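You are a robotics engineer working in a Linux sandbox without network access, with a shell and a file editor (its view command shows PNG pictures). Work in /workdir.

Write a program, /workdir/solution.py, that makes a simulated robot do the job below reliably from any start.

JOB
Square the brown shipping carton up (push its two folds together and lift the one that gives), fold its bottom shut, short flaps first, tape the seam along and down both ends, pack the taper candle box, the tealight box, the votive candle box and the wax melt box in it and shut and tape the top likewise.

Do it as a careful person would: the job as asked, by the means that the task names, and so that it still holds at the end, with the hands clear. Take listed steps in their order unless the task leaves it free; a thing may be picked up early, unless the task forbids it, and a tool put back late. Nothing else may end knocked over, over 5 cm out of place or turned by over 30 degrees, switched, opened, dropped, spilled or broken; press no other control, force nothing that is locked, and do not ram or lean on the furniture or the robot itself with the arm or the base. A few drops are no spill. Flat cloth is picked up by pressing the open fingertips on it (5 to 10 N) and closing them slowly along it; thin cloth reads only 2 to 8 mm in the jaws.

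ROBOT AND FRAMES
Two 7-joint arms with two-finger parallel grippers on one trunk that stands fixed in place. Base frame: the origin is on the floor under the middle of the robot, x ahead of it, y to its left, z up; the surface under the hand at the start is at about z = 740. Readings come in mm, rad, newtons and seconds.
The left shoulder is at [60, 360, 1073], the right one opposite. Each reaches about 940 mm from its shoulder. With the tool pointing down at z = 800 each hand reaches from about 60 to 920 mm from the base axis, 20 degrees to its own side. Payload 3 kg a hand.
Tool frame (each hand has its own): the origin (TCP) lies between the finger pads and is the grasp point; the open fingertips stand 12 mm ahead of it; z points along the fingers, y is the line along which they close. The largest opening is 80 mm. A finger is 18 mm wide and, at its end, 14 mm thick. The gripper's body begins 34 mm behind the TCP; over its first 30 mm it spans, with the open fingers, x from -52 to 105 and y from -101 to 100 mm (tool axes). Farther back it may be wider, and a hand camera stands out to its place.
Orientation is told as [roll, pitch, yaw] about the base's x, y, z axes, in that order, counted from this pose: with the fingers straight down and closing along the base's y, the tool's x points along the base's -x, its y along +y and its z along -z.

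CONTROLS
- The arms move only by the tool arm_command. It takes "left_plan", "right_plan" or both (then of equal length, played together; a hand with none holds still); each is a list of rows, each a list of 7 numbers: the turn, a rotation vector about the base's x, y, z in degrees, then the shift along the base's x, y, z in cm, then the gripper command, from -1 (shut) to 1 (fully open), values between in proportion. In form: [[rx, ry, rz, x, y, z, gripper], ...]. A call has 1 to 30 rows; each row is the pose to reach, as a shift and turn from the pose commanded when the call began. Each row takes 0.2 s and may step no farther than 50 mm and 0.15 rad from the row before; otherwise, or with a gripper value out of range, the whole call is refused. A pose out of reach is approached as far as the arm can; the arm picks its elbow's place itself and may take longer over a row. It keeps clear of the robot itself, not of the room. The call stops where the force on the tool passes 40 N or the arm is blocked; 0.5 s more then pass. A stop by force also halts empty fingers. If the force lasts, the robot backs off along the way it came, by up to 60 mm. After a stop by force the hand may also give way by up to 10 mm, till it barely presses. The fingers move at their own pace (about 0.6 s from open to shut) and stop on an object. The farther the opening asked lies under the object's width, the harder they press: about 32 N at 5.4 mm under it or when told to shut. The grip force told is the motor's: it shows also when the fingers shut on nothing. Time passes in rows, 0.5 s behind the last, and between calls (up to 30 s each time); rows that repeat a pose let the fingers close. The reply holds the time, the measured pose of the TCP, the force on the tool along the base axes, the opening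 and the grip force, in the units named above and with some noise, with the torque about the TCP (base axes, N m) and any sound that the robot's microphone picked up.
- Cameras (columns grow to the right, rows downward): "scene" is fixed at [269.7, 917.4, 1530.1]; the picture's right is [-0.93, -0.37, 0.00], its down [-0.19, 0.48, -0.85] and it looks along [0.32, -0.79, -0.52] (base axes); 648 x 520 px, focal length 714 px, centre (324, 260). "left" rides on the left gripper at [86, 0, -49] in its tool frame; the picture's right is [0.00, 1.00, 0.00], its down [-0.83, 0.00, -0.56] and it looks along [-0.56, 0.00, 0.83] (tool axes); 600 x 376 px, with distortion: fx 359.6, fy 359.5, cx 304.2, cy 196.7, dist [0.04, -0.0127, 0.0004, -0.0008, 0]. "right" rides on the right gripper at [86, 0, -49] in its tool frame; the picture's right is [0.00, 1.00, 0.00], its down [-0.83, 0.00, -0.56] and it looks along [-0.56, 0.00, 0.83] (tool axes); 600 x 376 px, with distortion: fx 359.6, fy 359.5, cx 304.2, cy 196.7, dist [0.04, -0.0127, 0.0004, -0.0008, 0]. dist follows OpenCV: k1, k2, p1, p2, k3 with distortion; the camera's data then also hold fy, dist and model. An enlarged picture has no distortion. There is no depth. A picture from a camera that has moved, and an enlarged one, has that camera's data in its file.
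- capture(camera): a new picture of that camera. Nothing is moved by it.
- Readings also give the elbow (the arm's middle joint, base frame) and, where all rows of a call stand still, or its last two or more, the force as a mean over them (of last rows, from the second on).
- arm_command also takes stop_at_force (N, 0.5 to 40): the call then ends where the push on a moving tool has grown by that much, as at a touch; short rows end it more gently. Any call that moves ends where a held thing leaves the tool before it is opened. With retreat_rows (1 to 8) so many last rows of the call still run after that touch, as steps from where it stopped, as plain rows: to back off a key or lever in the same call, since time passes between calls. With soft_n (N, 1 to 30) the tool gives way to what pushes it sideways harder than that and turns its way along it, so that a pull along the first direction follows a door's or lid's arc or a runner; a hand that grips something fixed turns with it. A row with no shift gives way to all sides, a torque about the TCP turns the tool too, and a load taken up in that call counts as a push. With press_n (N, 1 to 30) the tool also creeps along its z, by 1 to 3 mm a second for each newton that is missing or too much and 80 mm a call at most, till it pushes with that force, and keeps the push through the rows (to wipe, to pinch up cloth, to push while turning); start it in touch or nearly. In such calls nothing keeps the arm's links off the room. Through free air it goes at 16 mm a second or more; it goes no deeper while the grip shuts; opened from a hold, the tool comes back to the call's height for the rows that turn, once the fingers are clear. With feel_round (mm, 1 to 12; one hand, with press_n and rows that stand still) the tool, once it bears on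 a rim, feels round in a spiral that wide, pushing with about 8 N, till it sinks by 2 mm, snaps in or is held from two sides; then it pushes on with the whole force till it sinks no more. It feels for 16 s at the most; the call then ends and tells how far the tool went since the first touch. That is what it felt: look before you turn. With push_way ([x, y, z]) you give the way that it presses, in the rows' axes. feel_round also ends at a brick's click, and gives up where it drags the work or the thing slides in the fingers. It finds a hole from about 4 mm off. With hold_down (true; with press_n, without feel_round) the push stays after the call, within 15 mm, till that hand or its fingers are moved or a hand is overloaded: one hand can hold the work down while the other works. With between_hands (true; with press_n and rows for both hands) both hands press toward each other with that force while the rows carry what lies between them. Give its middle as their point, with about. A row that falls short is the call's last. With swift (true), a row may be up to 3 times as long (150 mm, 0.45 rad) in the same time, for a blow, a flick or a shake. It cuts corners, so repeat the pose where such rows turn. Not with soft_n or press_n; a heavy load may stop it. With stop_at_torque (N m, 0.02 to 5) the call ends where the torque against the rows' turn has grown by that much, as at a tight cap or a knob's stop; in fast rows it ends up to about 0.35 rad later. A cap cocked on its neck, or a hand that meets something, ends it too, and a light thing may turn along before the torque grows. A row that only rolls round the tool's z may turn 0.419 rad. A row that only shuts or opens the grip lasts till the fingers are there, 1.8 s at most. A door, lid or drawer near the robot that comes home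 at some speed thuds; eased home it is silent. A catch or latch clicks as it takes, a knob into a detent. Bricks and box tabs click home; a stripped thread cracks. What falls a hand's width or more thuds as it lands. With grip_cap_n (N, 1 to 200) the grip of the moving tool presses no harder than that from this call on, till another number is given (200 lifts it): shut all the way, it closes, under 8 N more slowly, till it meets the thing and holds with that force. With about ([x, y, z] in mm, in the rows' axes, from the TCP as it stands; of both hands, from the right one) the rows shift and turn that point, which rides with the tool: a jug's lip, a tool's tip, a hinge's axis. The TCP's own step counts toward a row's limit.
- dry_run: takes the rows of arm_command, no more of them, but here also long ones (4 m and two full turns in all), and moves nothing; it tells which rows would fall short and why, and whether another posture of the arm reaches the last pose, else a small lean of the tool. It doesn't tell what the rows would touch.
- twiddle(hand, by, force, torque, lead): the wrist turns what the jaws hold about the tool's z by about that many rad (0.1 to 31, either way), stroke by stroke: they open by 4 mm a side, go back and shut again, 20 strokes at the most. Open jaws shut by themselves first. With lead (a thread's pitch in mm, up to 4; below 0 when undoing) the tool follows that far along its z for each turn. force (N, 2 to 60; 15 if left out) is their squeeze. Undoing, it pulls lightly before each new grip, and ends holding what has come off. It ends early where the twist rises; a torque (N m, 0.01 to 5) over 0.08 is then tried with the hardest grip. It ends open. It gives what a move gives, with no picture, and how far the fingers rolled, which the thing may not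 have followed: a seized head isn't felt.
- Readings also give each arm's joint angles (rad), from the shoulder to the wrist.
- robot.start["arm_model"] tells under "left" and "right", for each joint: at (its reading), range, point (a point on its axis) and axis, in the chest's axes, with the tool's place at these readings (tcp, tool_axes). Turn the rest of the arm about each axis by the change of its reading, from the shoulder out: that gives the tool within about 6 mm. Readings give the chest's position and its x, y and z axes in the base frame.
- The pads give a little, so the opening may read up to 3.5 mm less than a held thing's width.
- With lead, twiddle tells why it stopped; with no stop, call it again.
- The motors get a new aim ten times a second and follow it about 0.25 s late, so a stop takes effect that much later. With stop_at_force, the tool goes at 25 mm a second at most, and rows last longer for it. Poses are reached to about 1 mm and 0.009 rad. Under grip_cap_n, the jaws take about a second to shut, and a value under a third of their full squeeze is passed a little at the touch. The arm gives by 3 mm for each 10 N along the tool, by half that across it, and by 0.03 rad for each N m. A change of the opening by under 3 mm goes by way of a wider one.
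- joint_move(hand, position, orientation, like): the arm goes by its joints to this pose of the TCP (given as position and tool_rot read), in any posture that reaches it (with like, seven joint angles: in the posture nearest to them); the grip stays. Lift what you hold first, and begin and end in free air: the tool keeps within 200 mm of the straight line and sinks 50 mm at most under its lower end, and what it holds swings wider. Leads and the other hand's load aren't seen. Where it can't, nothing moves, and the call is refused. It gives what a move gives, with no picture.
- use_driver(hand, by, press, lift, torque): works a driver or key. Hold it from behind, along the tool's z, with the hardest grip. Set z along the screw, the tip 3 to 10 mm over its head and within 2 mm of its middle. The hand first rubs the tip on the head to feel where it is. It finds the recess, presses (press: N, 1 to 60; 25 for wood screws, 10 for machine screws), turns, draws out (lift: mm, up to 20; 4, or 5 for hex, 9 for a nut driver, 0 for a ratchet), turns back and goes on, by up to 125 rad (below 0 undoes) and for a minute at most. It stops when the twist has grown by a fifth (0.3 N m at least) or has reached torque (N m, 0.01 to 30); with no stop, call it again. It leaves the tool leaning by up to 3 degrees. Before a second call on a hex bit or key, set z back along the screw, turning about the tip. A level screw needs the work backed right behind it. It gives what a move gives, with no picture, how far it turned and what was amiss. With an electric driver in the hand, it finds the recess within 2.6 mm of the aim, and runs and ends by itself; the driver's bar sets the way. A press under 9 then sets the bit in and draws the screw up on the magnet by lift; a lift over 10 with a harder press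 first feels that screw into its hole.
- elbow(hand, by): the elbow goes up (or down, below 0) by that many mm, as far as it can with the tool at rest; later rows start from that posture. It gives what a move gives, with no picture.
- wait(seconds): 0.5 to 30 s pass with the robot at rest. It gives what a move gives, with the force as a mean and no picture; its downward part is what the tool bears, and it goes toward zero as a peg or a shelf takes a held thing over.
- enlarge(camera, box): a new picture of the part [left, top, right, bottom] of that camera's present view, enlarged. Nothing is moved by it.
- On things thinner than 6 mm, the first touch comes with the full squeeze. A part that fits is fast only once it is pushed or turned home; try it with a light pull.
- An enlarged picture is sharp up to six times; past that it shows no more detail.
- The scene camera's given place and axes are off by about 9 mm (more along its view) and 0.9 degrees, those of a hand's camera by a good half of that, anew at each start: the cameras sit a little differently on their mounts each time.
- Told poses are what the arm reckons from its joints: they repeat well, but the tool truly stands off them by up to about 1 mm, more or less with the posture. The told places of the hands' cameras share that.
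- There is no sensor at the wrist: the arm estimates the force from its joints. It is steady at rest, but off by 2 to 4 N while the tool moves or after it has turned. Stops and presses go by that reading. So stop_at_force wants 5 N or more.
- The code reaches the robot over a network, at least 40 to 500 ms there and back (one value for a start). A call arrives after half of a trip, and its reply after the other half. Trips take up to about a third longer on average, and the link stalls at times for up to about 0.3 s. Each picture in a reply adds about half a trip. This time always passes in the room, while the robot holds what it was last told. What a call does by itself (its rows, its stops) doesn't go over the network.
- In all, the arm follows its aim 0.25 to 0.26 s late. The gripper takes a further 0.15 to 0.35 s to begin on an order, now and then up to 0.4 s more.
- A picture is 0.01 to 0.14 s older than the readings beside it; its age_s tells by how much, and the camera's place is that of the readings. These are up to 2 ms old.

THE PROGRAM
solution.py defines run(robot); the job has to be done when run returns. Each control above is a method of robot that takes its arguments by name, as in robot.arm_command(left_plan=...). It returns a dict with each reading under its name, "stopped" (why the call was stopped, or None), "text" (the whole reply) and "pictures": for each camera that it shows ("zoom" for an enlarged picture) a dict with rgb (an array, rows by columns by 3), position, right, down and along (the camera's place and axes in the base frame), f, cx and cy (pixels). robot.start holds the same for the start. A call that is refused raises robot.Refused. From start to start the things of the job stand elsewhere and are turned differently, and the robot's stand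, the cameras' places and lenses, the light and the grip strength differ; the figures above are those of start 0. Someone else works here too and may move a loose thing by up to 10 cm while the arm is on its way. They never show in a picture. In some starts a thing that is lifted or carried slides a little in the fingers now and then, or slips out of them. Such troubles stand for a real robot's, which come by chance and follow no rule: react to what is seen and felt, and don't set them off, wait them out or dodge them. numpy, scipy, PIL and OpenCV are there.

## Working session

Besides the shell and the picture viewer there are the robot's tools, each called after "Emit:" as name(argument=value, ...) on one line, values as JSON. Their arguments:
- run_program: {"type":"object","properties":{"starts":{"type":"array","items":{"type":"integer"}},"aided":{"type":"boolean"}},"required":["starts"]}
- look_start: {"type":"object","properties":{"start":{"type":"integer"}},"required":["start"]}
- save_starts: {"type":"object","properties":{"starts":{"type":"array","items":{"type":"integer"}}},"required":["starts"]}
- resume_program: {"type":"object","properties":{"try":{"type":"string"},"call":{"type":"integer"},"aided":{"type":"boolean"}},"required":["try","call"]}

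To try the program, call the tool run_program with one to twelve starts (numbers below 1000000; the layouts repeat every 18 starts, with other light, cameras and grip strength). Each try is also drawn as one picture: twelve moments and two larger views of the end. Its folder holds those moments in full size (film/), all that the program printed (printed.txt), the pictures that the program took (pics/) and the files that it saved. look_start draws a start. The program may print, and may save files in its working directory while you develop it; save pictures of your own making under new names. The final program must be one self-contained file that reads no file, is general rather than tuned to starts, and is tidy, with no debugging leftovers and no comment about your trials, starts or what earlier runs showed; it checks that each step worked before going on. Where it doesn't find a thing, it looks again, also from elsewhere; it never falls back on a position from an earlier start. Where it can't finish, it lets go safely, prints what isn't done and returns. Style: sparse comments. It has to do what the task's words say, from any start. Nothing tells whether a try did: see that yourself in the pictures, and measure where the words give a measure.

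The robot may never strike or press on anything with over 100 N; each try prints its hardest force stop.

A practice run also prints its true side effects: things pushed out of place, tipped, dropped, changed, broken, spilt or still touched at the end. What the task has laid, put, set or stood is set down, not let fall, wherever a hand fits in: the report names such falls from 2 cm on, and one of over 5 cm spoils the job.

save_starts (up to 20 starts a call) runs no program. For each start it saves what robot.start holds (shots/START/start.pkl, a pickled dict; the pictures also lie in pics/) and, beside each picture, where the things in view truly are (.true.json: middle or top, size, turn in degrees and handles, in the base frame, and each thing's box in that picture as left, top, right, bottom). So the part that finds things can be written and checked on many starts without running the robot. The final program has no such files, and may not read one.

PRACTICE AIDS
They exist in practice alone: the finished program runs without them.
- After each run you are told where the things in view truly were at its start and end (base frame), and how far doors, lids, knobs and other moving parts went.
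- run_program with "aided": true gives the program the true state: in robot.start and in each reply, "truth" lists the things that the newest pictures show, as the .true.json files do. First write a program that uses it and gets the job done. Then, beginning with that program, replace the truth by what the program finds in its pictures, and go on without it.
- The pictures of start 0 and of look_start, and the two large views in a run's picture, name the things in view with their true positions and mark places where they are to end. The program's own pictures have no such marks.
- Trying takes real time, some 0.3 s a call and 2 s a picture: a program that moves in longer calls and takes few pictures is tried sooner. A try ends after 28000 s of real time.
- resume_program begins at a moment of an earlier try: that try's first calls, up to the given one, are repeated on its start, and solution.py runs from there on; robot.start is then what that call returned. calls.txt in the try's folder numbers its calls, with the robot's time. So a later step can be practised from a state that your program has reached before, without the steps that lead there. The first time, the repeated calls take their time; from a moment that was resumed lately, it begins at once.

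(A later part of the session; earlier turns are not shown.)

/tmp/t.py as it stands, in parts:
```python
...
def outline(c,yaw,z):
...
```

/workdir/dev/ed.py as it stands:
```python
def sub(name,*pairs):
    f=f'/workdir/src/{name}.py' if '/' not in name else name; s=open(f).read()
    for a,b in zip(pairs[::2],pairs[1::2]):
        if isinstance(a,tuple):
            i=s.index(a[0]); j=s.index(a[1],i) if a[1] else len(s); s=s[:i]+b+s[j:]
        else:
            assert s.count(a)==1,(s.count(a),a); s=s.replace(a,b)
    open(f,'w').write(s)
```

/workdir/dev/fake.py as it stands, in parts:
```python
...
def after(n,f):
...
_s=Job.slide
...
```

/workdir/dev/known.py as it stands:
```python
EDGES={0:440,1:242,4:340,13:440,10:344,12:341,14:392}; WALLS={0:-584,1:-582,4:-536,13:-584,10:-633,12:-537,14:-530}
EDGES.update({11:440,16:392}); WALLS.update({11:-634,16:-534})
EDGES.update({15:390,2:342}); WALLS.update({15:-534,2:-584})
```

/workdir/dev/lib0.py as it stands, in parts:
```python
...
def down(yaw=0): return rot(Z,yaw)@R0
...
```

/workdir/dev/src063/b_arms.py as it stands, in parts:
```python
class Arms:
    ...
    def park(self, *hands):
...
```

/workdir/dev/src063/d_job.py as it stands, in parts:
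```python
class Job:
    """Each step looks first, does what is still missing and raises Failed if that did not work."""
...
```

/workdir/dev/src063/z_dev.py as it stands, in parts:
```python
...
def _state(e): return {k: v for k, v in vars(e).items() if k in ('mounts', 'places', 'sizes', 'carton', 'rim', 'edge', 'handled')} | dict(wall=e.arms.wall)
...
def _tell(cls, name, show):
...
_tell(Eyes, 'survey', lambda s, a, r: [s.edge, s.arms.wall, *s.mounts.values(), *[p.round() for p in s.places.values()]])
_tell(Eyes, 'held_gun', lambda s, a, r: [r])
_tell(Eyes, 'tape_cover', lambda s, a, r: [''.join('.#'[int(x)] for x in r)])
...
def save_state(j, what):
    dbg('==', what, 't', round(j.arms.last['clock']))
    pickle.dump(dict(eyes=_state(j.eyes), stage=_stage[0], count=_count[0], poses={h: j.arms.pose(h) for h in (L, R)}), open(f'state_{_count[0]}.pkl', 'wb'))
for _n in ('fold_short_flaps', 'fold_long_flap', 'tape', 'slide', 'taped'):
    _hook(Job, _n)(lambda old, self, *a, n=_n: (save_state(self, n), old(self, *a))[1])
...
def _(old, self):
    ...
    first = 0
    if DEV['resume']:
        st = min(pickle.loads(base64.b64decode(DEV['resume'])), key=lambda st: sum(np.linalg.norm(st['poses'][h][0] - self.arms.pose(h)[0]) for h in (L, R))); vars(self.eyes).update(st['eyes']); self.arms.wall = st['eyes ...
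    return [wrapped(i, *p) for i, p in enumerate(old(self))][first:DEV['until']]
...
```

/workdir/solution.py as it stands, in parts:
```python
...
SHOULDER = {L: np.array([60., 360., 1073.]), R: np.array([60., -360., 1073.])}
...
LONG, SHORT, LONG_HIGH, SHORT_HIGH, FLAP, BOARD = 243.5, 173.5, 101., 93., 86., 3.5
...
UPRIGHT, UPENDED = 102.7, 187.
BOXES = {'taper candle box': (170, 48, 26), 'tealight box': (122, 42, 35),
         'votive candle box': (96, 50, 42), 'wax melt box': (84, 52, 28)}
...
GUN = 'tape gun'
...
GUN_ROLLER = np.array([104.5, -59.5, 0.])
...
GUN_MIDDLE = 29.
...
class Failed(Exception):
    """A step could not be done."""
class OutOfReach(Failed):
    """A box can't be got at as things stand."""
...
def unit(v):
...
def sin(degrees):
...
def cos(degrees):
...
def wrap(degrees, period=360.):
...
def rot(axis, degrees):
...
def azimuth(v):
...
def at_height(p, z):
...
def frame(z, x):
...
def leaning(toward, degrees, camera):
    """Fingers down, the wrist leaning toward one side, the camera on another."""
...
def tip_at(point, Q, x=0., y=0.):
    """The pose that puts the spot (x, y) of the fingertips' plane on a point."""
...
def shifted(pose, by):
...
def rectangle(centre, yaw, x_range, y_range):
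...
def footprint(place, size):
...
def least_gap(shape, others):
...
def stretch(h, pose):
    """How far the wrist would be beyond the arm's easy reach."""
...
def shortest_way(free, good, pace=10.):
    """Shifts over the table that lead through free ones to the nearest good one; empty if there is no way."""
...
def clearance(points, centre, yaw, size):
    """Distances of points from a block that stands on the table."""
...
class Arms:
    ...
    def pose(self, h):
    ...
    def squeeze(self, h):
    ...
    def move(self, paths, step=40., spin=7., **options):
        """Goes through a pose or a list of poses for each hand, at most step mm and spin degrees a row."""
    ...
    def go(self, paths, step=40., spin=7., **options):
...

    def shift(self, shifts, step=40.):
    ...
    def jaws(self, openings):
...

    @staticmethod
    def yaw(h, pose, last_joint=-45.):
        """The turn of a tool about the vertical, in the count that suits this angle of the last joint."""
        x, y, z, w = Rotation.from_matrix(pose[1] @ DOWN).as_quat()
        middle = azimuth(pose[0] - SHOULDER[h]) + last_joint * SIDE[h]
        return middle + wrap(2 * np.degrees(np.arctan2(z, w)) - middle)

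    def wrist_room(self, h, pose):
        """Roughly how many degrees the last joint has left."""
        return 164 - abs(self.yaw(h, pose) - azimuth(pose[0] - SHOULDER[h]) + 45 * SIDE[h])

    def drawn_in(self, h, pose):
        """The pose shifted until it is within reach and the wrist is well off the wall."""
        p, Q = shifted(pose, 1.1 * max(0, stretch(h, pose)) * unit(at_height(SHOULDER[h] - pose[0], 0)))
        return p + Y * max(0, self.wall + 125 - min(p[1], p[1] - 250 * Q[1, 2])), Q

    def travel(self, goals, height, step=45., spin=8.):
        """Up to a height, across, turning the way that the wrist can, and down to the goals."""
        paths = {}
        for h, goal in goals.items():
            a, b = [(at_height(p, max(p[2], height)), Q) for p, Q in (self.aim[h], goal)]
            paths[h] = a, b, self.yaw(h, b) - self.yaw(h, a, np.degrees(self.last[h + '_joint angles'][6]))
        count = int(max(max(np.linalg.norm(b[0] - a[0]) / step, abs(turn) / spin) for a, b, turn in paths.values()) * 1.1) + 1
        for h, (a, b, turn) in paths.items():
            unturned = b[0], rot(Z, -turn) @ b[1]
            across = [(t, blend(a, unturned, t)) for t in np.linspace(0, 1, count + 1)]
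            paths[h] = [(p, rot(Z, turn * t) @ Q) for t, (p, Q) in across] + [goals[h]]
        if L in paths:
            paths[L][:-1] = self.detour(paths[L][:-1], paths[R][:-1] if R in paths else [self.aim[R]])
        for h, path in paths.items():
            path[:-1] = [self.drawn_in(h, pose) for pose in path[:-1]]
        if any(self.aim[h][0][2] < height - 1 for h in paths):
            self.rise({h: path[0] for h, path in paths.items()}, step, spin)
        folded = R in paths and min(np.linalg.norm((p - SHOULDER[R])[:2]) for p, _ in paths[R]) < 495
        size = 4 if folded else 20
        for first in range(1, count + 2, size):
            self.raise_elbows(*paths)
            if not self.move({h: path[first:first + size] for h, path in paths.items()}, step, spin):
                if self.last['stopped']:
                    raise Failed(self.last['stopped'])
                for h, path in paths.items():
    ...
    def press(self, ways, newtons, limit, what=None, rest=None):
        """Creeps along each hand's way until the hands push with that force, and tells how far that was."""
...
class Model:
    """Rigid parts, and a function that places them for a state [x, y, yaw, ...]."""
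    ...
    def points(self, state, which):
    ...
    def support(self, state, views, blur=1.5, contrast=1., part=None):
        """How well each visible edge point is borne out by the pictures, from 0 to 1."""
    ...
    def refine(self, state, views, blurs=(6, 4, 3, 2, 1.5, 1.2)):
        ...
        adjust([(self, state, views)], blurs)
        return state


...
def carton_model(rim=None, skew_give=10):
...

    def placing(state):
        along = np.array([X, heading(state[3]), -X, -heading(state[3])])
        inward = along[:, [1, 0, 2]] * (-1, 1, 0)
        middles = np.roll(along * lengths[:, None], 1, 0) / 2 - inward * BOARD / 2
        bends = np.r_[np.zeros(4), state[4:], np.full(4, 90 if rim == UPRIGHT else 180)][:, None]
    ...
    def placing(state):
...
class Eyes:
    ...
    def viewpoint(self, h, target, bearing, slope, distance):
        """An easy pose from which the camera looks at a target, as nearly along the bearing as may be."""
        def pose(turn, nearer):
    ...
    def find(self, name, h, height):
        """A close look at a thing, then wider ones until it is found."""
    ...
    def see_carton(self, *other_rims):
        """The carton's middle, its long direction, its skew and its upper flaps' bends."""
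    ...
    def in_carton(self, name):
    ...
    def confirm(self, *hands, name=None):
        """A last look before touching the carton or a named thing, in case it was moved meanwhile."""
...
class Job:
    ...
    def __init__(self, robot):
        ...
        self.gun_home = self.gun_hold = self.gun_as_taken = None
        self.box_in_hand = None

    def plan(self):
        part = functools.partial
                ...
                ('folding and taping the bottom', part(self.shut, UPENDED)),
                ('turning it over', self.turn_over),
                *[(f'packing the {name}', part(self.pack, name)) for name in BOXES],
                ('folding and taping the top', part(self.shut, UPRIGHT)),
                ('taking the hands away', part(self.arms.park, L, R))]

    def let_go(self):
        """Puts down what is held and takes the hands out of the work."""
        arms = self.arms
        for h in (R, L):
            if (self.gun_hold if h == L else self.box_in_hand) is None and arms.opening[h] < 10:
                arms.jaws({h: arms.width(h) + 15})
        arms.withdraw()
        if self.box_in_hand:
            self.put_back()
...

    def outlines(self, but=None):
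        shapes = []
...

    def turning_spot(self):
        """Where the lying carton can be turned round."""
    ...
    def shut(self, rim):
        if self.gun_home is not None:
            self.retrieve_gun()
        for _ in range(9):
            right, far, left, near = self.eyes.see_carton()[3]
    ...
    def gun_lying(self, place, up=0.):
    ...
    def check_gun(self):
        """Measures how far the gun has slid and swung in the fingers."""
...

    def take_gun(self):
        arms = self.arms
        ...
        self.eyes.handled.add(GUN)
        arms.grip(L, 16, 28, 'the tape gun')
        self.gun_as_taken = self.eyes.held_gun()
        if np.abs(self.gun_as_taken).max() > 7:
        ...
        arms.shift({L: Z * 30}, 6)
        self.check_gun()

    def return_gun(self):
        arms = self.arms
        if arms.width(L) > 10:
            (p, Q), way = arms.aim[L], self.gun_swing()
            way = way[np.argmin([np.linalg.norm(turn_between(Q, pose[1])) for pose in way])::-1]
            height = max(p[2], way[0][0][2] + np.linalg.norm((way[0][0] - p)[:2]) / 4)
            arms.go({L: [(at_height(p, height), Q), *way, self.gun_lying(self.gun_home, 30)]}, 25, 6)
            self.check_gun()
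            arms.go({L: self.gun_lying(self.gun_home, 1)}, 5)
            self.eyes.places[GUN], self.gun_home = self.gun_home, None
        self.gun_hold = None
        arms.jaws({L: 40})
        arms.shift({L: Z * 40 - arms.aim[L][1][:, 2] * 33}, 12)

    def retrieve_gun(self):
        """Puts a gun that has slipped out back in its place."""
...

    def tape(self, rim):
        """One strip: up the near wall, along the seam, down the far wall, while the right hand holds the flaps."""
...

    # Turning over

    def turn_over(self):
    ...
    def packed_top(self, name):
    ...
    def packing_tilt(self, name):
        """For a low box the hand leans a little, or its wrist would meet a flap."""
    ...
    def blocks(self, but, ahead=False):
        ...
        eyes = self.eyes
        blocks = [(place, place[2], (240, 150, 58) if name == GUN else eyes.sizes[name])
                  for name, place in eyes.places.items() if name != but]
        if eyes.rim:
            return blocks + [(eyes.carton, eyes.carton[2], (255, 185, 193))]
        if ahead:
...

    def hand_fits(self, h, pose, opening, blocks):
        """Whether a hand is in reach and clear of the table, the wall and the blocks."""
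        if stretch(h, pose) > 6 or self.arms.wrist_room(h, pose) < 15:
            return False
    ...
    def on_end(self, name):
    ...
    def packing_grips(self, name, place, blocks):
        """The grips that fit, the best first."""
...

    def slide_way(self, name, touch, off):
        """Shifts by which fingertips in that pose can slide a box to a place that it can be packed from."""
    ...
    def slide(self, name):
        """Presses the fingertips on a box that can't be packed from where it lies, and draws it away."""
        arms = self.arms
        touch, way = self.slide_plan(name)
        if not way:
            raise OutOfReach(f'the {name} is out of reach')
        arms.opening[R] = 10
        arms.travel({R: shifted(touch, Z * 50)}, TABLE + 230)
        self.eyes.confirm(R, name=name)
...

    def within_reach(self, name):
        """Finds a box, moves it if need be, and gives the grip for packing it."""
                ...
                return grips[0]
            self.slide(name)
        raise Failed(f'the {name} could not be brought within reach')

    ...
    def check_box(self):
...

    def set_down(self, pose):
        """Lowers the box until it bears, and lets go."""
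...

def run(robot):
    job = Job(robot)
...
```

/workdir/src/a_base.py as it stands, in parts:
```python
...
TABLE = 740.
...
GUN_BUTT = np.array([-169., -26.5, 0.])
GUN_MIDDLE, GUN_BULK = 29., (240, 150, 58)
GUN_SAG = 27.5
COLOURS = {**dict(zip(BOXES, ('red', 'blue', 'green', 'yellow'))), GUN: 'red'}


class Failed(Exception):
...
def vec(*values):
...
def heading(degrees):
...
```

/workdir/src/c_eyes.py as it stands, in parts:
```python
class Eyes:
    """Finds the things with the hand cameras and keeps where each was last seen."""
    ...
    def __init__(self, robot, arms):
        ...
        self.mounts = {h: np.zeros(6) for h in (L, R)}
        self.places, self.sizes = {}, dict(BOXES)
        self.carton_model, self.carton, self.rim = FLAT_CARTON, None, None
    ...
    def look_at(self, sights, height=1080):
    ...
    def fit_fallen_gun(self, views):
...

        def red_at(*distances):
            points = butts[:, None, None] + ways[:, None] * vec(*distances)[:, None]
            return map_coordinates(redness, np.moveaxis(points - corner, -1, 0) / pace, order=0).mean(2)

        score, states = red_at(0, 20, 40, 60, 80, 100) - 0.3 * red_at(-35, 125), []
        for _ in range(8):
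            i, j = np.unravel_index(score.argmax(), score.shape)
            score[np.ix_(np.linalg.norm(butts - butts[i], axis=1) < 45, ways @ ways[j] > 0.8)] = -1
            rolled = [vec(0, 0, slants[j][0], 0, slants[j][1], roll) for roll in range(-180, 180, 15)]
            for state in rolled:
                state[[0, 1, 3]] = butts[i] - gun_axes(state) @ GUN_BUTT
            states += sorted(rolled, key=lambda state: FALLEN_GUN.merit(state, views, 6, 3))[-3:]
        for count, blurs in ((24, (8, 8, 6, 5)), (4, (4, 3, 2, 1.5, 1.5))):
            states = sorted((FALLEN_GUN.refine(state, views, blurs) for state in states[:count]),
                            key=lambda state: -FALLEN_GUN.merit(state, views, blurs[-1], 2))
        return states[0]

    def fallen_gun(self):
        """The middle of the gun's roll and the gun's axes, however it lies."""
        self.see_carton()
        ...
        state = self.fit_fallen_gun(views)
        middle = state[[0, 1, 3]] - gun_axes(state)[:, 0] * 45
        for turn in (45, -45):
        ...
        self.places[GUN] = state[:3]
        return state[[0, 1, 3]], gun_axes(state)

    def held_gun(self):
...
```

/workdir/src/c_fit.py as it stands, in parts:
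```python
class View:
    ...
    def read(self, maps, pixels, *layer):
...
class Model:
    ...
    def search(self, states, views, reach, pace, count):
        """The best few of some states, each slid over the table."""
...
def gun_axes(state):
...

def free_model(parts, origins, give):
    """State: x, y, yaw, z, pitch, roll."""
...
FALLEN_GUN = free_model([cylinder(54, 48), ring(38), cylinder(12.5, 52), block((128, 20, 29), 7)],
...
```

View /workdir/v/m.png

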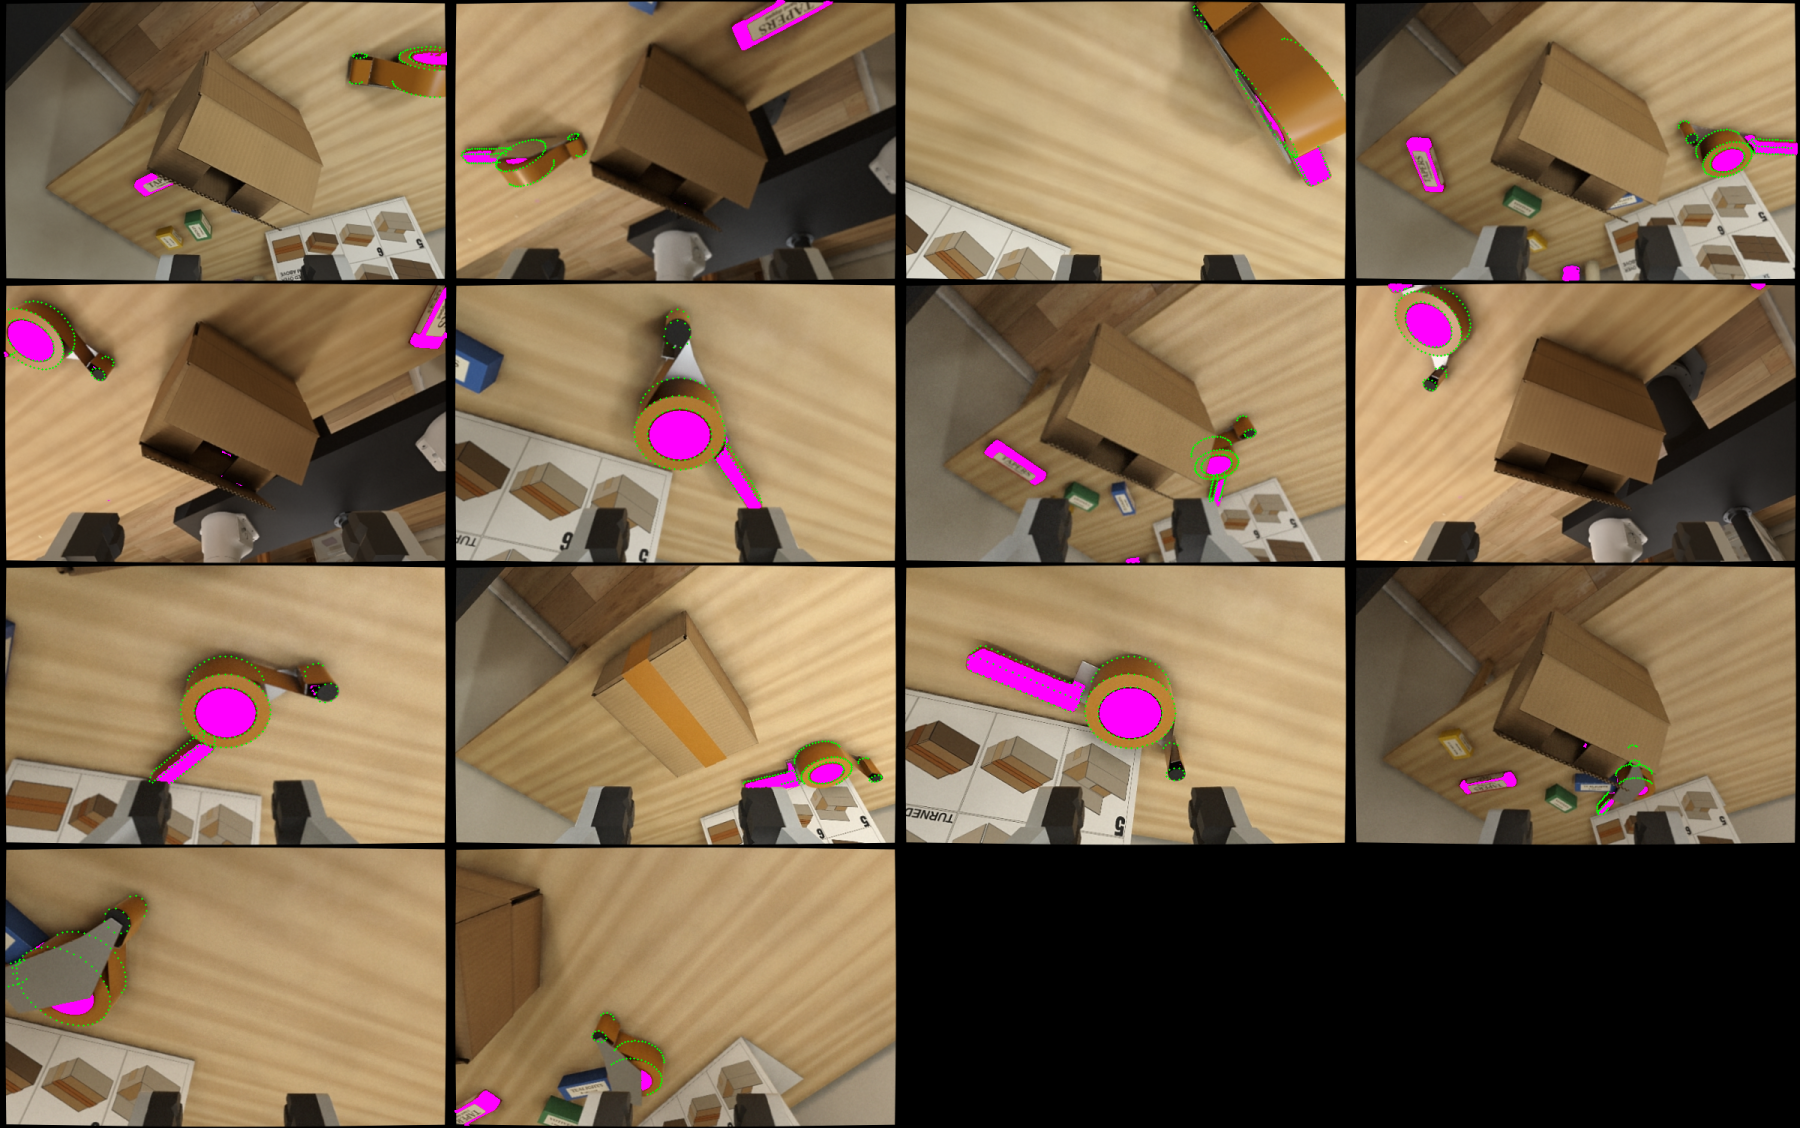

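```bash
cd /workdir && python3 - <<'E'
exec(open('/workdir/dev/ed.py').read())
sub('c_eyes',("        score, states = red_at","        for count, blurs in"),'''        score, states = red_at(0, 20, 40, 60, 80, 100) - 0.3 * red_at(-35, 125), []
        for _ in range(12):
            i, j = np.unravel_index(score.argmax(), score.shape)
            score[np.ix_(np.linalg.norm(butts - butts[i], axis=1) < 55, ways @ ways[j] > 0.8)] = -1
            yaw, pitch = slants[j]
            rolled = [vec(0, 0, yaw, 0, pitch, roll) for roll in range(-180, 180, 15)]
            for state in rolled:
                state[[0, 1, 3]] = butts[i] - gun_axes(state) @ GUN_BUTT
            resting = [vec(*(butts[i] + heading(yaw) * 165)[:2], yaw + turn, TABLE + z, *slant)
                       for turn in range(-24, 25, 8) for z, *slant in GUN_RESTS]
            states += FALLEN_GUN.search(rolled + resting, views, 63, 9, 2)
''')
sub('a_base',"GUN_SAG = 27.5\n","GUN_SAG = 27.5\n# Height of that middle, pitch and roll of the gun on either side and on either edge.\nGUN_RESTS = (29, 0, 0), (29, 0, 180), (59, -7, 90), (54, -21, -90)\n")
E
OMP_NUM_THREADS=1 python3 dev/tg.py
```

```text
13 9 [911.  -3. 124. 769.  -3. 178.] 0.57 552 20 [-1.  0. -1.] 124.0 176
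15 9 [ 601.  396. -118.  799.   -7.   90.] 0.76 1081 22 [-0.  1. -1.] -117.0 90
17 9 [612. 122.   3. 792. -21. -91.] 0.78 1206 21 [ 0.  0. -1.] 3.0 90
9 9 [671. -61.  94. 793. -21. -90.] 0.65 574 19 [-1.  0. -0.] 93.0 90
6 9 [694.  65.   8. 790.  27. -26.] 0.76 1226 16 [ 1. -2.  0.] 8.0 37
5 3 [824. 125. 151. 765.  -6.   1.] 0.56 500 10 [-2.  6. -8.] 148.0 0
7 3 [ 785.  249. -128.  768.   -0.    0.] 0.83 459 11 [ 0. -1. -1.] -128.0 0
2 3 [677. 253. -94. 768.  -0.  -0.] 0.83 551 10 [ 1.  2. -1.] -94.0 0
2 3 [853. 144.  75. 768.  -2.   1.] 0.72 365 4 [-0.  3. -2.] 77.0 0
```

```bash
cd /workdir && python3 - <<'E'
exec(open('/workdir/dev/ed.py').read())
sub('c_eyes',("        def red_at(","        score, states"),'''        def red_at(*distances):
            return sum(map_coordinates(redness, (butts - corner + ways[:, None] * d).T / pace, order=0) for d in distances)

''',"red_at(0, 20, 40, 60, 80, 100) - 0.3 * red_at(-35, 125)","red_at(0, 20, 40, 60, 80, 100) - red_at(-35, 125)",
'''"""The middle of the gun's roll and the gun's axes, however it lies."""''','''"""Finds the gun however it lies."""''',
"        return state[[0, 1, 3]], gun_axes(state)\n","        return state\n",
"middle = state[[0, 1, 3]] - gun_axes(state)[:, 0] * 45","middle = gun_point(state, -45 * X)")
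sub('c_fit','''def free_model(''','''def gun_point(state, point=(0, 0, 0)):
    return state[[0, 1, 3]] + np.array(point) @ gun_axes(state).T


def free_model(''',
'''    def placing(state):
        return state[[0, 1, 3]] + np.array(origins) @ gun_axes(state).T, np.array([gun_axes(state)] * len(parts))
    return Model(parts, placing, give)
''','''    return Model(parts, lambda state: (gun_point(state, origins), np.array([gun_axes(state)] * len(parts))), give)
''')
sub('d_job',
"        self.box_in_hand = None\n\n    def plan","        self.box_in_hand, self.jumbled = None, False\n\n    def plan",
"                ('turning it over', self.turn_over),\n","                ('putting the tape gun down', self.put_gun_back),\n                ('turning the carton over', self.turn_over),\n",
"                ('taking the hands away'","                ('putting the tape gun back', self.put_gun_back),\n                ('taking the hands away'",
'''is None and arms.opening[h] < 10:
''','''is None and arms.squeeze(h) > 5:
                if arms.width(h) > 15:
                    arms.move({h: (at_height(arms.aim[h][0], TABLE + 30), arms.aim[h][1])}, 5, stop_at_force=6)
''',
("    def outlines(self","    def turning_spot"),'''    def outline(self, name, by=0):
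        place = self.eyes.places[name] + by
        if name == GUN:
            return [rectangle(place, place[2], (-57, 120), (-73, 56)), rectangle(place, place[2], (-192, -57), (-45, -12))]
        return [footprint(place, self.eyes.sizes[name])]

    def outlines(self, but=None):
        return [shape for name in self.eyes.places if name != but for shape in self.outline(name)]

''',
'''        if self.gun_home is not None:
            self.retrieve_gun()
        for _ in range(9):''','''        for _ in range(9):''',
("    def take_gun(self)","        arms.grip(L, 16, 28, 'the tape gun')\n        self.gun_as"),'''    def gun_in_reach(self, place):
        return self.hand_fits(L, self.gun_lying(place), 40, self.blocks(GUN), beyond=12)

    def take_gun(self):
        arms, eyes = self.arms, self.eyes
        before, place = eyes.places.get(GUN), eyes.find(GUN, L, 1040)
        pushed_off = before is not None and np.linalg.norm((place - before)[:2]) > 15 and not self.gun_in_reach(place)
        if self.gun_home is None:
            self.gun_home = before if pushed_off else place
        if pushed_off:
            raise OutOfReach('the tape gun was pushed out of reach')
        arms.opening[L] = 40
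        arms.travel({L: self.gun_lying(place, 70)}, 1000)
        eyes.confirm(L, name=GUN)
        arms.go({L: self.gun_lying(place)}, 10)
''',
("            self.check_gun()\n            arms.go({L: self.gun_lying(self.gun_home, 1)}","    def tape(self"),'''            try:
                self.check_gun()
                arms.go({L: self.gun_lying(self.gun_home, 1)}, 5)
                self.eyes.places[GUN], self.gun_home = self.gun_home, None
            except Failed:
                arms.move({L: self.gun_lying(self.gun_home, 1)}, 5, stop_at_force=6)
        self.gun_hold = None
        arms.jaws({L: max(40, arms.width(L) + 18)})
        arms.shift({L: Z * 40 - arms.aim[L][1][:, 2] * 33}, 12)

    def put_gun_back(self):
        if self.gun_home is not None:
            self.fetch_gun()
            self.take_gun()
            self.return_gun()

''',
'''        arms = self.arms
        centre, s, _, bends = self.eyes.see_carton()
        k = np.cross(Z, s)
        gap_middle''','''        arms = self.arms
        if self.gun_home is not None:
            self.fetch_gun()
        centre, s, _, bends = self.eyes.see_carton()
        k = np.cross(Z, s)
        gap_middle''',
"    # Turning over\n",'''    # A gun that has slipped out or was pushed away

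    def fetch_gun(self):
        """Makes the gun lie right side up, near its place or on a spare one."""
        spare = vec(self.eyes.edge + 290, 460, -100)
        for _ in range(6):
            gun = self.eyes.fallen_gun()
            off = min(np.linalg.norm([*(gun[:2] - p[:2]), 2 * wrap(gun[2] - p[2])]) for p in (self.gun_home, spare))
            if gun_axes(gun)[2, 2] > 0.99 and off < 120 and self.gun_in_reach(gun):
                return
            grips = self.gun_grips(gun)
            if not grips:
                self.slide_gun(gun)
            else:
                (self.tip_gun if on_edge(gun) else self.hang_gun)(gun, grips[0], spare)
        raise Failed('the tape gun could not be laid right')

    def gun_grips(self, gun):
        """The grips that fit: across the roll if the gun stands on edge, else on the butt."""
        axes, rims = gun_axes(gun), FALLEN_GUN.points(gun, slice(None))
        along = unit(np.cross(min(axes.T[1:], key=lambda axis: abs(axis[2])), Z))
        grips = []
        for lean, camera in itertools.product((0, 25, -25, 45, -45), (1, -1)):
            Q = leaning(along, lean, along * camera)
            p = gun_point(gun) - 32 * Q[:, 2] if on_edge(gun) else gun_point(gun, GUN_BUTT)
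            under_hand = (np.abs((rims - p) @ Q - (26, 0, -128)) < (88, 108, 100)).all(1)
            if not under_hand.any() and self.hand_fits(L, (p, Q), 80 if on_edge(gun) else 56, self.blocks(GUN)):
                grips.append((p, Q))
        return grips

    def seize_gun(self, grip, opening):
        arms = self.arms
        arms.opening[L] = opening
        arms.travel({L: shifted(grip, -grip[1][:, 2] * 60)}, 1060)
        arms.go({L: grip}, 5, stop_at_force=12)
        arms.grip(L, 16, opening - 15, 'the tape gun')

    def carton_between(self, a, b, margin):
        """The carton's height if it is in the way from a to b."""
        carton = self.blocks(GUN)[-1]
        return carton[2][2] * (clearance(np.linspace(at_height(a, TABLE), at_height(b, TABLE), 20), *carton).min() < margin)

    def tip_gun(self, gun, grip, place):
        """Carries a gun that stands on edge to a place and tips it onto its right side."""
        arms, hub = self.arms, at_height(gun, TABLE)
        turn = rot(Z, place[2] - gun[2])
        fall = -unit(at_height(turn @ gun_axes(gun)[:, 2], 0))
        pivot = at_height(place, TABLE + 2) - fall * 54
        tips = [rot(np.cross(Z, fall), a) for a in range(0, 43, 3)]
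        arc = [(pivot + tip @ (turn @ (grip[0] - hub) - fall * GUN_MIDDLE), tip @ turn @ grip[1]) for tip in tips]
        self.seize_gun(grip, 80)
        arms.travel({L: arc[0]}, grip[0][2] + 60 + self.carton_between(hub, pivot, 200), 15, 4)
        arms.go({L: arc})
        arms.jaws({L: 80})
        arms.shift({L: -arc[-1][1][:, 2] * 90}, 6)

    def hang_gun(self, gun, grip, place):
        """Hung by its butt in a light grip, the gun swings, and can be laid down on either side."""
        arms, nose = self.arms, heading(place[2])
        length = GUN_ROLLER[0] + 12.5 - GUN_BUTT[0]
        butt = at_height(place, TABLE + 1) + rot(Z, place[2]) @ GUN_BUTT
        Q = leaning(-nose, 25, -nose if grip[1][:, 1] @ gun_axes(gun)[:, 1] > 0 else nose)
        arc = [(butt + nose * (length * (1 - cos(a)) + a) + Z * (length * sin(a) + GUN_MIDDLE * cos(a)), Q) for a in range(90, -1, -3)]
        self.seize_gun(grip, 56)
        arms.jaws({L: arms.width(L) - 3})
        arms.travel({L: arc[0]}, TABLE + length + max(55, 15 + self.carton_between(gun, arc[0][0], 70)), 15, 4)
        arms.go({L: arc}, 12)
        arms.jaws({L: 56})
        arms.shift({L: Z * 70}, 15)

    def slide_gun(self, gun):
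        """Draws the gun by its roll to where it can be gripped."""
        blocks = self.blocks(GUN)

        def good(by):
            return all(self.gun_grips(gun + np.r_[by + 20 * heading(a), 0, 0, 0]) for a in range(0, 360, 120))

        for touch in self.touches(L, gun_point(gun) + Z * (54 if on_edge(gun) else GUN_MIDDLE)):
            way = shortest_way(self.slide_room(L, GUN, touch, blocks), good, 25)
            if way:
                return self.draw(L, GUN, touch, way)
        raise OutOfReach('the tape gun is out of reach')

    # Turning over
''',
"(240, 150, 58) if name == GUN else eyes.sizes[name])\n                  for name","eyes.sizes[name]) for name",
"(255, 185, 193))]","(255, 185, eyes.rim + 4 + FLAP * cos(np.abs(eyes.carton[4:]).min())))]",
'''opening, blocks):
        """Whether a hand''','''opening, blocks, beyond=6):
        """Whether a hand''',"stretch(h, pose) > 6 or","stretch(h, pose) > beyond or",
("    def slide_way(self","    def within_reach"),'''    @staticmethod
    def touches(h, point):
        """Poses with the fingertips on a point, leaning more and more for reach."""
        back = unit(at_height(SHOULDER[h] - point, 0))
        return [tip_at(point, frame(-Z, np.cross(back, Z)))] + [tip_at(point, leaning(back, tilt, -back), x=-9 * bool(tilt))
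                                                                for tilt in (0, 20, 30, 40)]

    def slide_room(self, h, name, touch, blocks):
        """A test of whether a thing and the fingertips on it have room after a shift."""
        x = self.eyes.places[name][0]
        others = self.outlines(name) + [footprint(at_height(*blocks[-1][:2]), blocks[-1][2]),
                                        rectangle(Y * self.arms.wall, 0, (0, 2000), (-99, 0))]

        def room(by):
            return min(least_gap(shape, others) for shape in self.outline(name, by))

        least = min(8, room(0) - 2)
        return lambda by: (x + by[0] > min(x, self.eyes.edge + 60) - 1 and room(by) > least
                           and self.hand_fits(h, shifted(touch, by), 10, blocks))

    def slide_way(self, name, touch, off):
        """Shifts by which fingertips in that pose can slide a box to a place that it can be packed from."""
        eyes = self.eyes
        place, size, later = eyes.places[name], eyes.sizes[name], self.blocks(name, ahead=True)
        things, free = self.outlines(name), self.slide_room(R, name, touch, self.blocks(name))
        needed = [] if eyes.rim else [rectangle(eyes.carton, eyes.carton[2], (-240, 360), (-45, 45)),
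                                      rectangle(vec(eyes.edge, 110), 0, (-99, 320), (-230, 230))]

        def good(by):
            shape = footprint(place + by, size)
            return (least_gap(shape, things) > 20 and least_gap(shape, needed) > 0
                    and all(self.packing_grips(name, place + by + 6 * heading(a), later) for a in range(0, 360, 90)))

        if not self.on_end(name):
            return shortest_way(free, good)
        # Drawn outward from near an edge of its top, a box that stands on end lies down.
        by = heading(place[2]) * np.sign(off) * (size[0] + size[2]) / 2
        return [0 * by, by] if abs(off) > 0.25 and free(0 * by) and free(by) else []

    def slide_plan(self, name):
        place, size = self.eyes.places[name], self.eyes.sizes[name]
        for touch, off in itertools.product(self.touches(R, at_height(place, TABLE + size[2])), (0, -0.2, 0.2, -0.33, 0.33)):
            touch = shifted(touch, heading(place[2]) * off * size[0])
            way = self.slide_way(name, touch, off)
            if way:
                return touch, way
        return None, []

    def draw(self, h, name, touch, way):
        """Presses the fingertips on a thing and draws it over the table."""
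        arms = self.arms
        arms.opening[h] = 10
        arms.travel({h: shifted(touch, Z * 50)}, TABLE + (self.eyes.rim or UPRIGHT) + 127)
        if name in BOXES:
            self.eyes.confirm(h, name=name)
        arms.go({h: shifted(touch, Z * 3)}, 8)
        sunk = arms.press({h: -Z}, 11, 18, f'the {name}') - 3
        self.eyes.places[name] = self.eyes.places[name] + way[-1]
        arms.go({h: [shifted(touch, by - Z * sunk) for by in way]}, 8)
        arms.shift({h: Z * 50}, 15)

''',
"            self.slide(name)\n","""            touch, way = self.slide_plan(name)
            if not way:
                raise OutOfReach(f'the {name} is out of reach')
            self.draw(R, name, touch, way)
""",
("    def set_down(self","def run("),'''    def set_down(self, pose, highest):
        """Lowers the box until it bears and lets go; False if it met something too high up."""
        arms = self.arms
        self.check_box()
        arms.move({R: shifted(pose, -Z * 4)}, 5, stop_at_force=7)
        self.check_box()
        if arms.pose(R)[0][2] > highest:
            return False
        arms.jaws({R: arms.width(R) + 10})
        self.box_in_hand = None
        return True

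    def put_back(self):
        self.check_box()
        self.arms.travel({R: shifted(self.box_in_hand, Z * 60)}, TABLE + 260)
        self.set_down(self.box_in_hand, np.inf)
        self.arms.shift({R: Z * 60})

    def lower_in(self, name, centre, s, along, yaw):
        """With a box fallen into the carton, the later ones go wherever they bear below the rim."""
        arms = self.arms
        Q = rot(Z, azimuth(s) + yaw) @ self.packing_tilt(name)
        goal = at_height(centre + s * along + Q[:, 2] * 50, TABLE + (41 if self.jumbled else max(32, self.packed_top(name) - 9)))
        arms.travel({R: (at_height(goal, TABLE + 245), Q)}, TABLE + 260)
        self.eyes.confirm(L)
        done = self.set_down((goal, Q), TABLE + 88 if self.jumbled else goal[2] + 17)
        arms.go({R: (at_height(arms.aim[R][0], TABLE + 245), arms.aim[R][1])}, 20)
        return done

    def pack(self, name):
        arms, eyes = self.arms, self.eyes
        centre, s, _, _ = eyes.see_carton()
        arms.travel({L: eyes.viewpoint(L, centre + Z * 130, -85, 55, 540)}, 1080)
        if name in eyes.handled and eyes.in_carton(name):
            self.jumbled = True
            return
        grip = self.within_reach(name)
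        width = eyes.sizes[name][1]
        arms.opening[R] = width + 18
        arms.travel({R: shifted(grip, Z * 60)}, TABLE + 230)
        eyes.confirm(R, name=name)
        arms.go({R: grip}, 5, stop_at_force=12)
        arms.grip(R, width - 6, width + 6, f'the {name}')
        self.box_in_hand = grip
        eyes.handled.add(name)
        arms.shift({R: Z * 15}, 5)
        stacks = dict.fromkeys(self.PACKING[box][:2] for box in [name, *(BOXES if self.jumbled else [])])
        if not any(self.lower_in(name, centre, s, *stack) for stack in stacks):
            raise Failed('the box met something on its way down')
        if not eyes.in_carton(name):
            raise Failed(f'the {name} is not in the carton')


''')
sub('c_fit','''def free_model(''','''def on_edge(gun):
    return abs(gun_axes(gun)[2, 1]) > 0.88


def free_model(''')
sub('z_dev',"'tape', 'slide', 'taped')","'tape', 'draw', 'taped', 'tip_gun', 'hang_gun')",
"_tell(Eyes, 'held_gun'","_tell(Eyes, 'fit_fallen_gun', lambda s, a, r: [r, f'{FALLEN_GUN.support(r, a[0]).mean():.2f}', *[_truth[GUN][k] for k in ('centre', 'yaw', 'tilt') if GUN in _truth]])\n_tell(Eyes, 'held_gun'",
"pickle.dump(dict(eyes=_state(j.eyes),","pickle.dump(dict(eyes=_state(j.eyes) | dict(gun_home=j.gun_home),",
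"self.arms.wall = st['eyes']['wall'];","self.arms.wall = st['eyes']['wall']; self.gun_home = st['eyes'].get('gun_home'); self.eyes.sizes[GUN] = GUN_BULK;")
E
./mk final && python3 -m pyflakes solution.py; cat dev/fake.py | head -70
```

```text
import sys,traceback; sys.path.insert(0,'/workdir/dev')
from layouts import things
exec(''.join(open(f'/workdir/src/{n}.py').read() for n in ('a_base','b_arms','c_fit','c_eyes','d_job')))
np.set_printoptions(precision=0,suppress=True,linewidth=200)
GUNS={0:(902,140,-79),14:(861,263,-72),2:(770,237,-80),3:(770,237,-80),16:(770,237,-80)}
exec(open('/workdir/dev/known.py').read())
class Rob:
    class Refused(Exception): pass
    def __init__(s):
        s.P={L:(vec(538,153,1020),DOWN),R:(vec(442,-348,1049),DOWN)}; s.w={L:80,R:80}; s.t=0; s.bad={}; s.start=s.rep(); s.n=0
    def rep(s):
        d=dict(clock=s.t,stopped=None,text='')
        for h,(p,Q) in s.P.items():
            d.update({h+'_position':p,h+'_tool_rot':Rotation.from_matrix(Q@DOWN).as_euler('xyz'),h+'_force':vec(0,0,0),h+'_grip_width':s.w[h],h+'_gripper_force':0,h+'_joint angles':[0]*6+[-.785],h+'_elbow':SHOULDER[h]+Z*300})
        return d
    def arm_command(s,left_plan=None,right_plan=None,**k):
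        where=[f'{f.name}' for f in traceback.extract_stack() if hasattr(Job,f.name)][-1:]
        for h,plan in((L,left_plan),(R,right_plan)):
            if not plan: continue
            p,Q=s.P[h]; n=len(plan)
            for r in plan:
                new=p+vec(*r[3:6])*10,Rotation.from_rotvec(r[:3],degrees=True).as_matrix()@Q
                assert np.linalg.norm(new[0]-s.P[h][0])<=50 and np.linalg.norm(turn_between(new[1],s.P[h][1]))<=.15
                s.P[h]=new
                for kind,v in(('far',stretch(h,new)),('wrist',-Arms.wrist_room(Arms,h,new) if new[1][2,2]<-.8 else -1),('wall',WALL+60-min(new[0][1],(new[0]-200*new[1][:,2])[1]))):
                    if v>0: key=(*where,h[0],kind); s.bad[key]=max(s.bad.get(key,0),round(v))
            s.w[h]=max(22,(r[6]+1)*40)
        s.t+=n*.2+.8; s.n+=1; return s.rep()
    def wait(s,seconds): s.t+=seconds+.3; return s.rep()
Arms.press=lambda s,*a:3.; Arms.grip=lambda s,h,*a:s.jaws({h:0}); Arms.at_rest=lambda s:{h:-5*heading(J.eyes.carton[2]) for h in(L,R)}
Eyes.look=lambda s,*h,**k:(s.arms.wait(),[None]*len(h))[1]; Eyes.confirm=lambda *a,**k:None; Eyes.locate=lambda *a:True; Eyes.fit_carton=lambda *a:True; Model.merit=lambda *a:99
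Eyes.held_gun=lambda s:np.zeros(6); Eyes.tape_cover=lambda *a:np.ones(3)
Eyes.in_carton=lambda s,n:(s.places.pop(n),1)[1]
def after(n,f):
    old=getattr(Job,n); setattr(Job,n,lambda s,*a:(old(s,*a),f(s.eyes.carton,*a))[0])
def short(c,rim):
    if rim==UPENDED: c[2]-=7; c[:2]+=(-3,-3)
    c[[5,7]]=62
after('fold_short_flaps',short); after('fold_long_flap',lambda c,h,r:c.__setitem__(6 if h==L else 4,42)); after('tape',lambda c,r:c.__setitem__(slice(4,8),90))
_s=Job.slide
def _sa(s,n):
    print(n[:3],s.eyes.places[n],end=''); _s(s,n); p=s.eyes.places[n]; print('->',p[:2],round(np.degrees(np.arccos(-s.arms.aim[R][1][2,2]))),'LATE '*bool(s.eyes.rim),end=' ')
Job.slide=_sa
import warnings; warnings.simplefilter('ignore')
for lay in map(int,sys.argv[1:]) if sys.argv[1:] else range(18):
    T=things(lay); t=T.get('red tape gun'); WALL=WALLS.get(lay,min(-535,min(T[n]['centre'][1] for n in BOXES)-62))
    def wo(e,v):
        c=T.get('C',dict(centre=(510,182),yaw=89)); e.carton=vec(*c['centre'][:2],c['yaw'],2,0,0,0,0); e.places={n:vec(*T[n]['centre'][:2],T[n]['yaw']) for n in BOXES}
        e.places[GUN]=vec(*(t['centre']+rot(Z,t['yaw'])@vec(36.5,9.6,0))[:2],t['yaw']) if t else vec(*GUNS[lay])
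        e.edge=EDGES.get(lay,float(np.interp(c['centre'][0],(400,530,575,630),(240,340,400,440)))); e.arms.wall=WALL
    Eyes.work_out=wo; r=Rob(); J=Job(r); print(lay,end=': ')
    try:
        for what,step in J.plan(): step()
    except Failed as e: print('FAILED',what,e,end=' ')
    print('t',round(r.t),J.eyes.carton[:3],*['/'.join(k)+f' {v};' for k,v in r.bad.items()])
python3.13: No module named pyflakes
```

```bash
cd /workdir && python3 - <<'E'
exec(open('/workdir/dev/ed.py').read())
sub('/workdir/dev/fake.py',("_s=Job.slide","import warnings"),'''_s=Job.draw
def _sa(s,h,n,t,w):
    print(n[:3],s.eyes.places[n],end=''); _s(s,h,n,t,w); p=s.eyes.places[n]; print('->',p[:2],round(np.degrees(np.arccos(-s.arms.aim[h][1][2,2]))),'LATE '*bool(s.eyes.rim),end=' ')
    if n==GUN: G[:3]=p
Job.draw=_sa
import os; G=np.zeros(6); rng=np.random.default_rng(int(os.environ.get('DROP',0)))
def fg(e): e.see_carton(); e.arms.park(R); e.look_at({L:(gun_point(G),0,25,380)}); e.places[GUN]=G[:3].copy(); return G.copy()
Eyes.fallen_gun=fg
for n in ('tip_gun','hang_gun'): after(n,lambda c,g,grip,p,n=n:(print(n,end=' '),G.__setitem__(slice(None),(*p,769,0,0))))
if 'DROP' in os.environ:
    _t=Job.tape
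    def _ta(s,rim):
        s.gun_home=s.eyes.places[GUN]; e=s.eyes
        while True:
            z,*sl=GUN_RESTS[rng.integers(4)]; G[:]=*((s.gun_home[:2]+e.carton[:2]+heading(e.carton[2])[:2]*185)/2+rng.normal(size=2)*110),rng.uniform(-180,180),TABLE+z,*sl
            if all(clearance(FALLEN_GUN.points(G,slice(None)),*b).min()>0 for b in s.blocks(GUN)): break
        print('\\n  drop',G,end=' '); e.places[GUN]=G[:3].copy()
        try: _t(s,rim)
        except Failed as x: print('FAILED',x,end=' '); e.places[GUN],s.gun_home=s.gun_home,None; _t(s,rim)
    Job.tape=_ta
''',"        e.edge=EDGES","        e.sizes[GUN]=GUN_BULK; e.edge=EDGES")
sub('c_eyes',"{}, dict(BOXES)","{}, {**BOXES, GUN: GUN_BULK}")
E
(time python3 dev/fake.py > /tmp/f0.txt) 2>&1 | grep real & (time DROP=1 python3 dev/fake.py > /tmp/f1.txt) 2>&1 | tail -20; wait; cut -c1-220 /tmp/f0.txt; cut -c1-220 /tmp/f1.txt
```

```text
real	1m50.741s

real	1m59.209s
user	1m58.259s
sys	0m0.116s
0: t 881 [537.  67.  21.] take_gun/l/far 4; return_gun/l/far 4; pack/r/far 5;
1: t 929 [469.   7.  16.] turn_over/l/wrist 5;
2: t 895 [499.  37.  20.] turn_over/l/wrist 1;
3: wax [ 841.  -57. -128.]-> [811. -57.] 20  t 908 [510.  57.  21.]
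4: tea [818. -17.  93.]-> [ 818. -167.] 20  t 927 [487.  27.  18.]
5: tea [ 883. -181.  161.]-> [ 843. -181.] 20  t 921 [510.  47.  20.]
6: t 918 [489.  27.  19.] turn_over/l/wrist 2;
7: tea [810. -28.  76.]-> [790. -38.] 20  t 932 [497.  37.  20.] turn_over/l/wrist 2;
8: tap [ 462. -467.  -57.]-> [ 462. -437.] 0  wax [ 822. -453. -132.]-> [ 822. -403.] 0  t 970 [493.  37.  20.] turn_over/l/wrist 1;
9: t 916 [495.  37.  20.] turn_over/l/wrist 1;
10: wax [ 617. -507. -165.]-> [ 607. -507.] 0  t 958 [501.  37.  20.] turn_over/l/wrist 1;
11: tea [ 901. -147.   48.]-> [ 851. -257.] 20  t 927 [537.  67.  21.] draw/r/far 2; take_gun/l/wrist 10; tape/l/wrist 10; return_gun/l/wrist 10; shut/l/wrist 9;
12: tap [591. -30.  26.]-> [ 681. -140.] 0  t 905 [498.  37.  20.] turn_over/l/wrist 1;
13: vot [ 907. -242.    7.]-> [ 867. -242.] 20  tea [867. -99.  54.]-> [ 827. -119.] 20 LATE  t 942 [537.  67.  21.] draw/r/far 3;
14: tea [885. -47. -78.]-> [785. -47.] 40  t 933 [499.  37.  20.] turn_over/l/wrist 1; pack/r/far 3;
15: t 882 [497.  37.  20.] turn_over/l/wrist 2;
16: tea [852.   4. 147.]-> [802. -66.] 20  t 937 [499.  37.  20.] draw/r/far 6; turn_over/l/wrist 1;
17: vot [ 710. -456. -174.]-> [ 710. -416.] 0  t 938 [499.  37.  20.] turn_over/l/wrist 1;
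0: 
  drop [896. 173. 162. 769.   0. 180.] FAILED the tape gun is out of reach 
  drop [906. 186. 118. 799.  -7.  90.] tip_gun t 986 [537.  67.  21.] take_gun/l/far 4; return_gun/l/far 4; pack/r/far 5;
1: 
  drop [712. 155.  91. 769.   0. 180.] tap [712. 155.  91.]-> [787. 305.] 0 LATE  hang_gun 
  drop [732.  41. 104. 769.   0. 180.] tap [732.  41. 104.]-> [682.  91.] 0 LATE  hang_gun t 1190 [469.   7.  16.] turn_over/l/wrist 5; hang_gun/l/far 2;
2: 
  drop [787. 173. -35. 769.   0.   0.] tap [787. 173. -35.]-> [787. 198.] 0 LATE  hang_gun 
  drop [864. 279. 166. 769.   0.   0.] tap [864. 279. 166.]-> [639. 279.] 20 LATE  hang_gun t 1155 [499.  37.  20.] turn_over/l/wrist 1;
3: wax [ 841.  -57. -128.]-> [811. -57.] 20  
  drop [750. 413.  44. 799.  -7.  90.] tip_gun 
  drop [685. 405. 150. 769.   0.   0.] hang_gun t 1077 [510.  57.  21.] tip_gun/l/far 25; fetch_gun/l/far 15;
4: tea [818. -17.  93.]-> [ 818. -167.] 20  
  drop [751.  71. 109. 769.   0.   0.] FAILED the tape gun is out of reach 
  drop [661. 258. 128. 799.  -7.  90.] tip_gun t 1035 [487.  27.  18.]
5: tea [ 883. -181.  161.]-> [ 843. -181.] 20  
  drop [774.  37. -81. 799.  -7.  90.] tip_gun 
  drop [783. 204.  79. 794. -21. -90.] tip_gun t 1092 [510.  47.  20.] tip_gun/l/far 55; fetch_gun/l/far 39;
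6: 
  drop [710. 254. 151. 769.   0. 180.] tap [710. 254. 151.]-> [660. 279.] 0 LATE  hang_gun 
  drop [670. 106. -92. 794. -21. -90.] FAILED the tape gun is out of reach t 1065 [489.  27.  19.] turn_over/l/wrist 2;
7: tea [810. -28.  76.]-> [790. -38.] 20  
  drop [796. 100. -45. 769.   0. 180.] hang_gun 
  drop [ 770.  222. -116.  769.    0.    0.] t 1050 [497.  37.  20.] turn_over/l/wrist 2;
8: tap [ 462. -467.  -57.]-> [ 462. -437.] 0  wax [ 822. -453. -132.]-> [ 822. -403.] 0  
  drop [763.  30. 132. 769.   0.   0.] FAILED the tape gun is out of reach 
  drop [713. 175. -57. 799.  -7.  90.] tip_gun t 1076 [493.  37.  20.] turn_over/l/wrist 1;
9: 
  drop [715.  84. -87. 799.  -7.  90.] tap [715.  84. -87.]-> [740. 109.] 0 LATE  tip_gun 
  drop [821. 164. -45. 794. -21. -90.] tip_gun t 1117 [495.  37.  20.] tip_gun/l/far 10; fetch_gun/l/far 4; turn_over/l/wrist 1;
10: wax [ 617. -507. -165.]-> [ 607. -507.] 0  
  drop [890. -49. -49. 769.   0.   0.] FAILED the tape gun is out of reach 
  drop [ 790.  398. -140.  799.   -7.   90.] tip_gun t 1061 [501.  37.  20.] turn_over/l/wrist 1;
11: tea [ 901. -147.   48.]-> [ 851. -257.] 20  
  drop [868.  42. -67. 769.   0.   0.] hang_gun 
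  drop [765. 193.  99. 769.   0.   0.] tap [765. 193.  99.]-> [740. 293.] 0 LATE  hang_gun t 1143 [537.  67.  21.] draw/r/far 2; tape/l/wrist 10; return_gun/l/wrist 10; shut/l/wrist 9;
12: tap [591. -30.  26.]-> [ 681. -140.] 0  
  drop [701.  75. 150. 769.   0.   0.] FAILED the tape gun is out of reach 
  drop [881. 163.   2. 769.   0.   0.] hang_gun t 1035 [498.  37.  20.] turn_over/l/wrist 1;
13: vot [ 907. -242.    7.]-> [ 867. -242.] 20  
  drop [846. 114.  97. 769.   0. 180.] FAILED the tape gun is out of reach tea [867. -99.  54.]-> [ 827. -119.] 20 LATE  
  drop [821.  32. -35. 794. -21. -90.] tip_gun t 1047 [537.  67.  21.] draw/r/far 3; tip_gun/l/far 0;
14: tea [885. -47. -78.]-> [785. -47.] 40  
  drop [668. 139. -97. 794. -21. -90.] FAILED the tape gun is out of reach 
  drop [638. 199. 171. 799.  -7.  90.] tip_gun t 1041 [499.  37.  20.] turn_over/l/wrist 1; pack/r/far 3; tip_gun/l/far 67; fetch_gun/l/far 48;
15: 
  drop [806. 170. -69. 769.   0.   0.] hang_gun 
  drop [ 733.  273. -108.  799.   -7.   90.] tip_gun t 1052 [497.  37.  20.] turn_over/l/wrist 2; tip_gun/l/far 32; fetch_gun/l/far 21;
16: tea [852.   4. 147.]-> [802. -66.] 20  
  drop [744. 103.  51. 769.   0.   0.] FAILED the tape gun is out of reach 
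  drop [ 592.  239. -105.  769.    0.    0.] hang_gun t 1048 [499.  37.  20.] draw/r/far 6; turn_over/l/wrist 1;
17: vot [ 710. -456. -174.]-> [ 710. -416.] 0  
  drop [742. -16.  94. 769.   0.   0.] FAILED the tape gun is out of reach 
  drop [682. 290. -46. 794. -21. -90.] tip_gun t 1040 [499.  37.  20.] turn_over/l/wrist 1;
```

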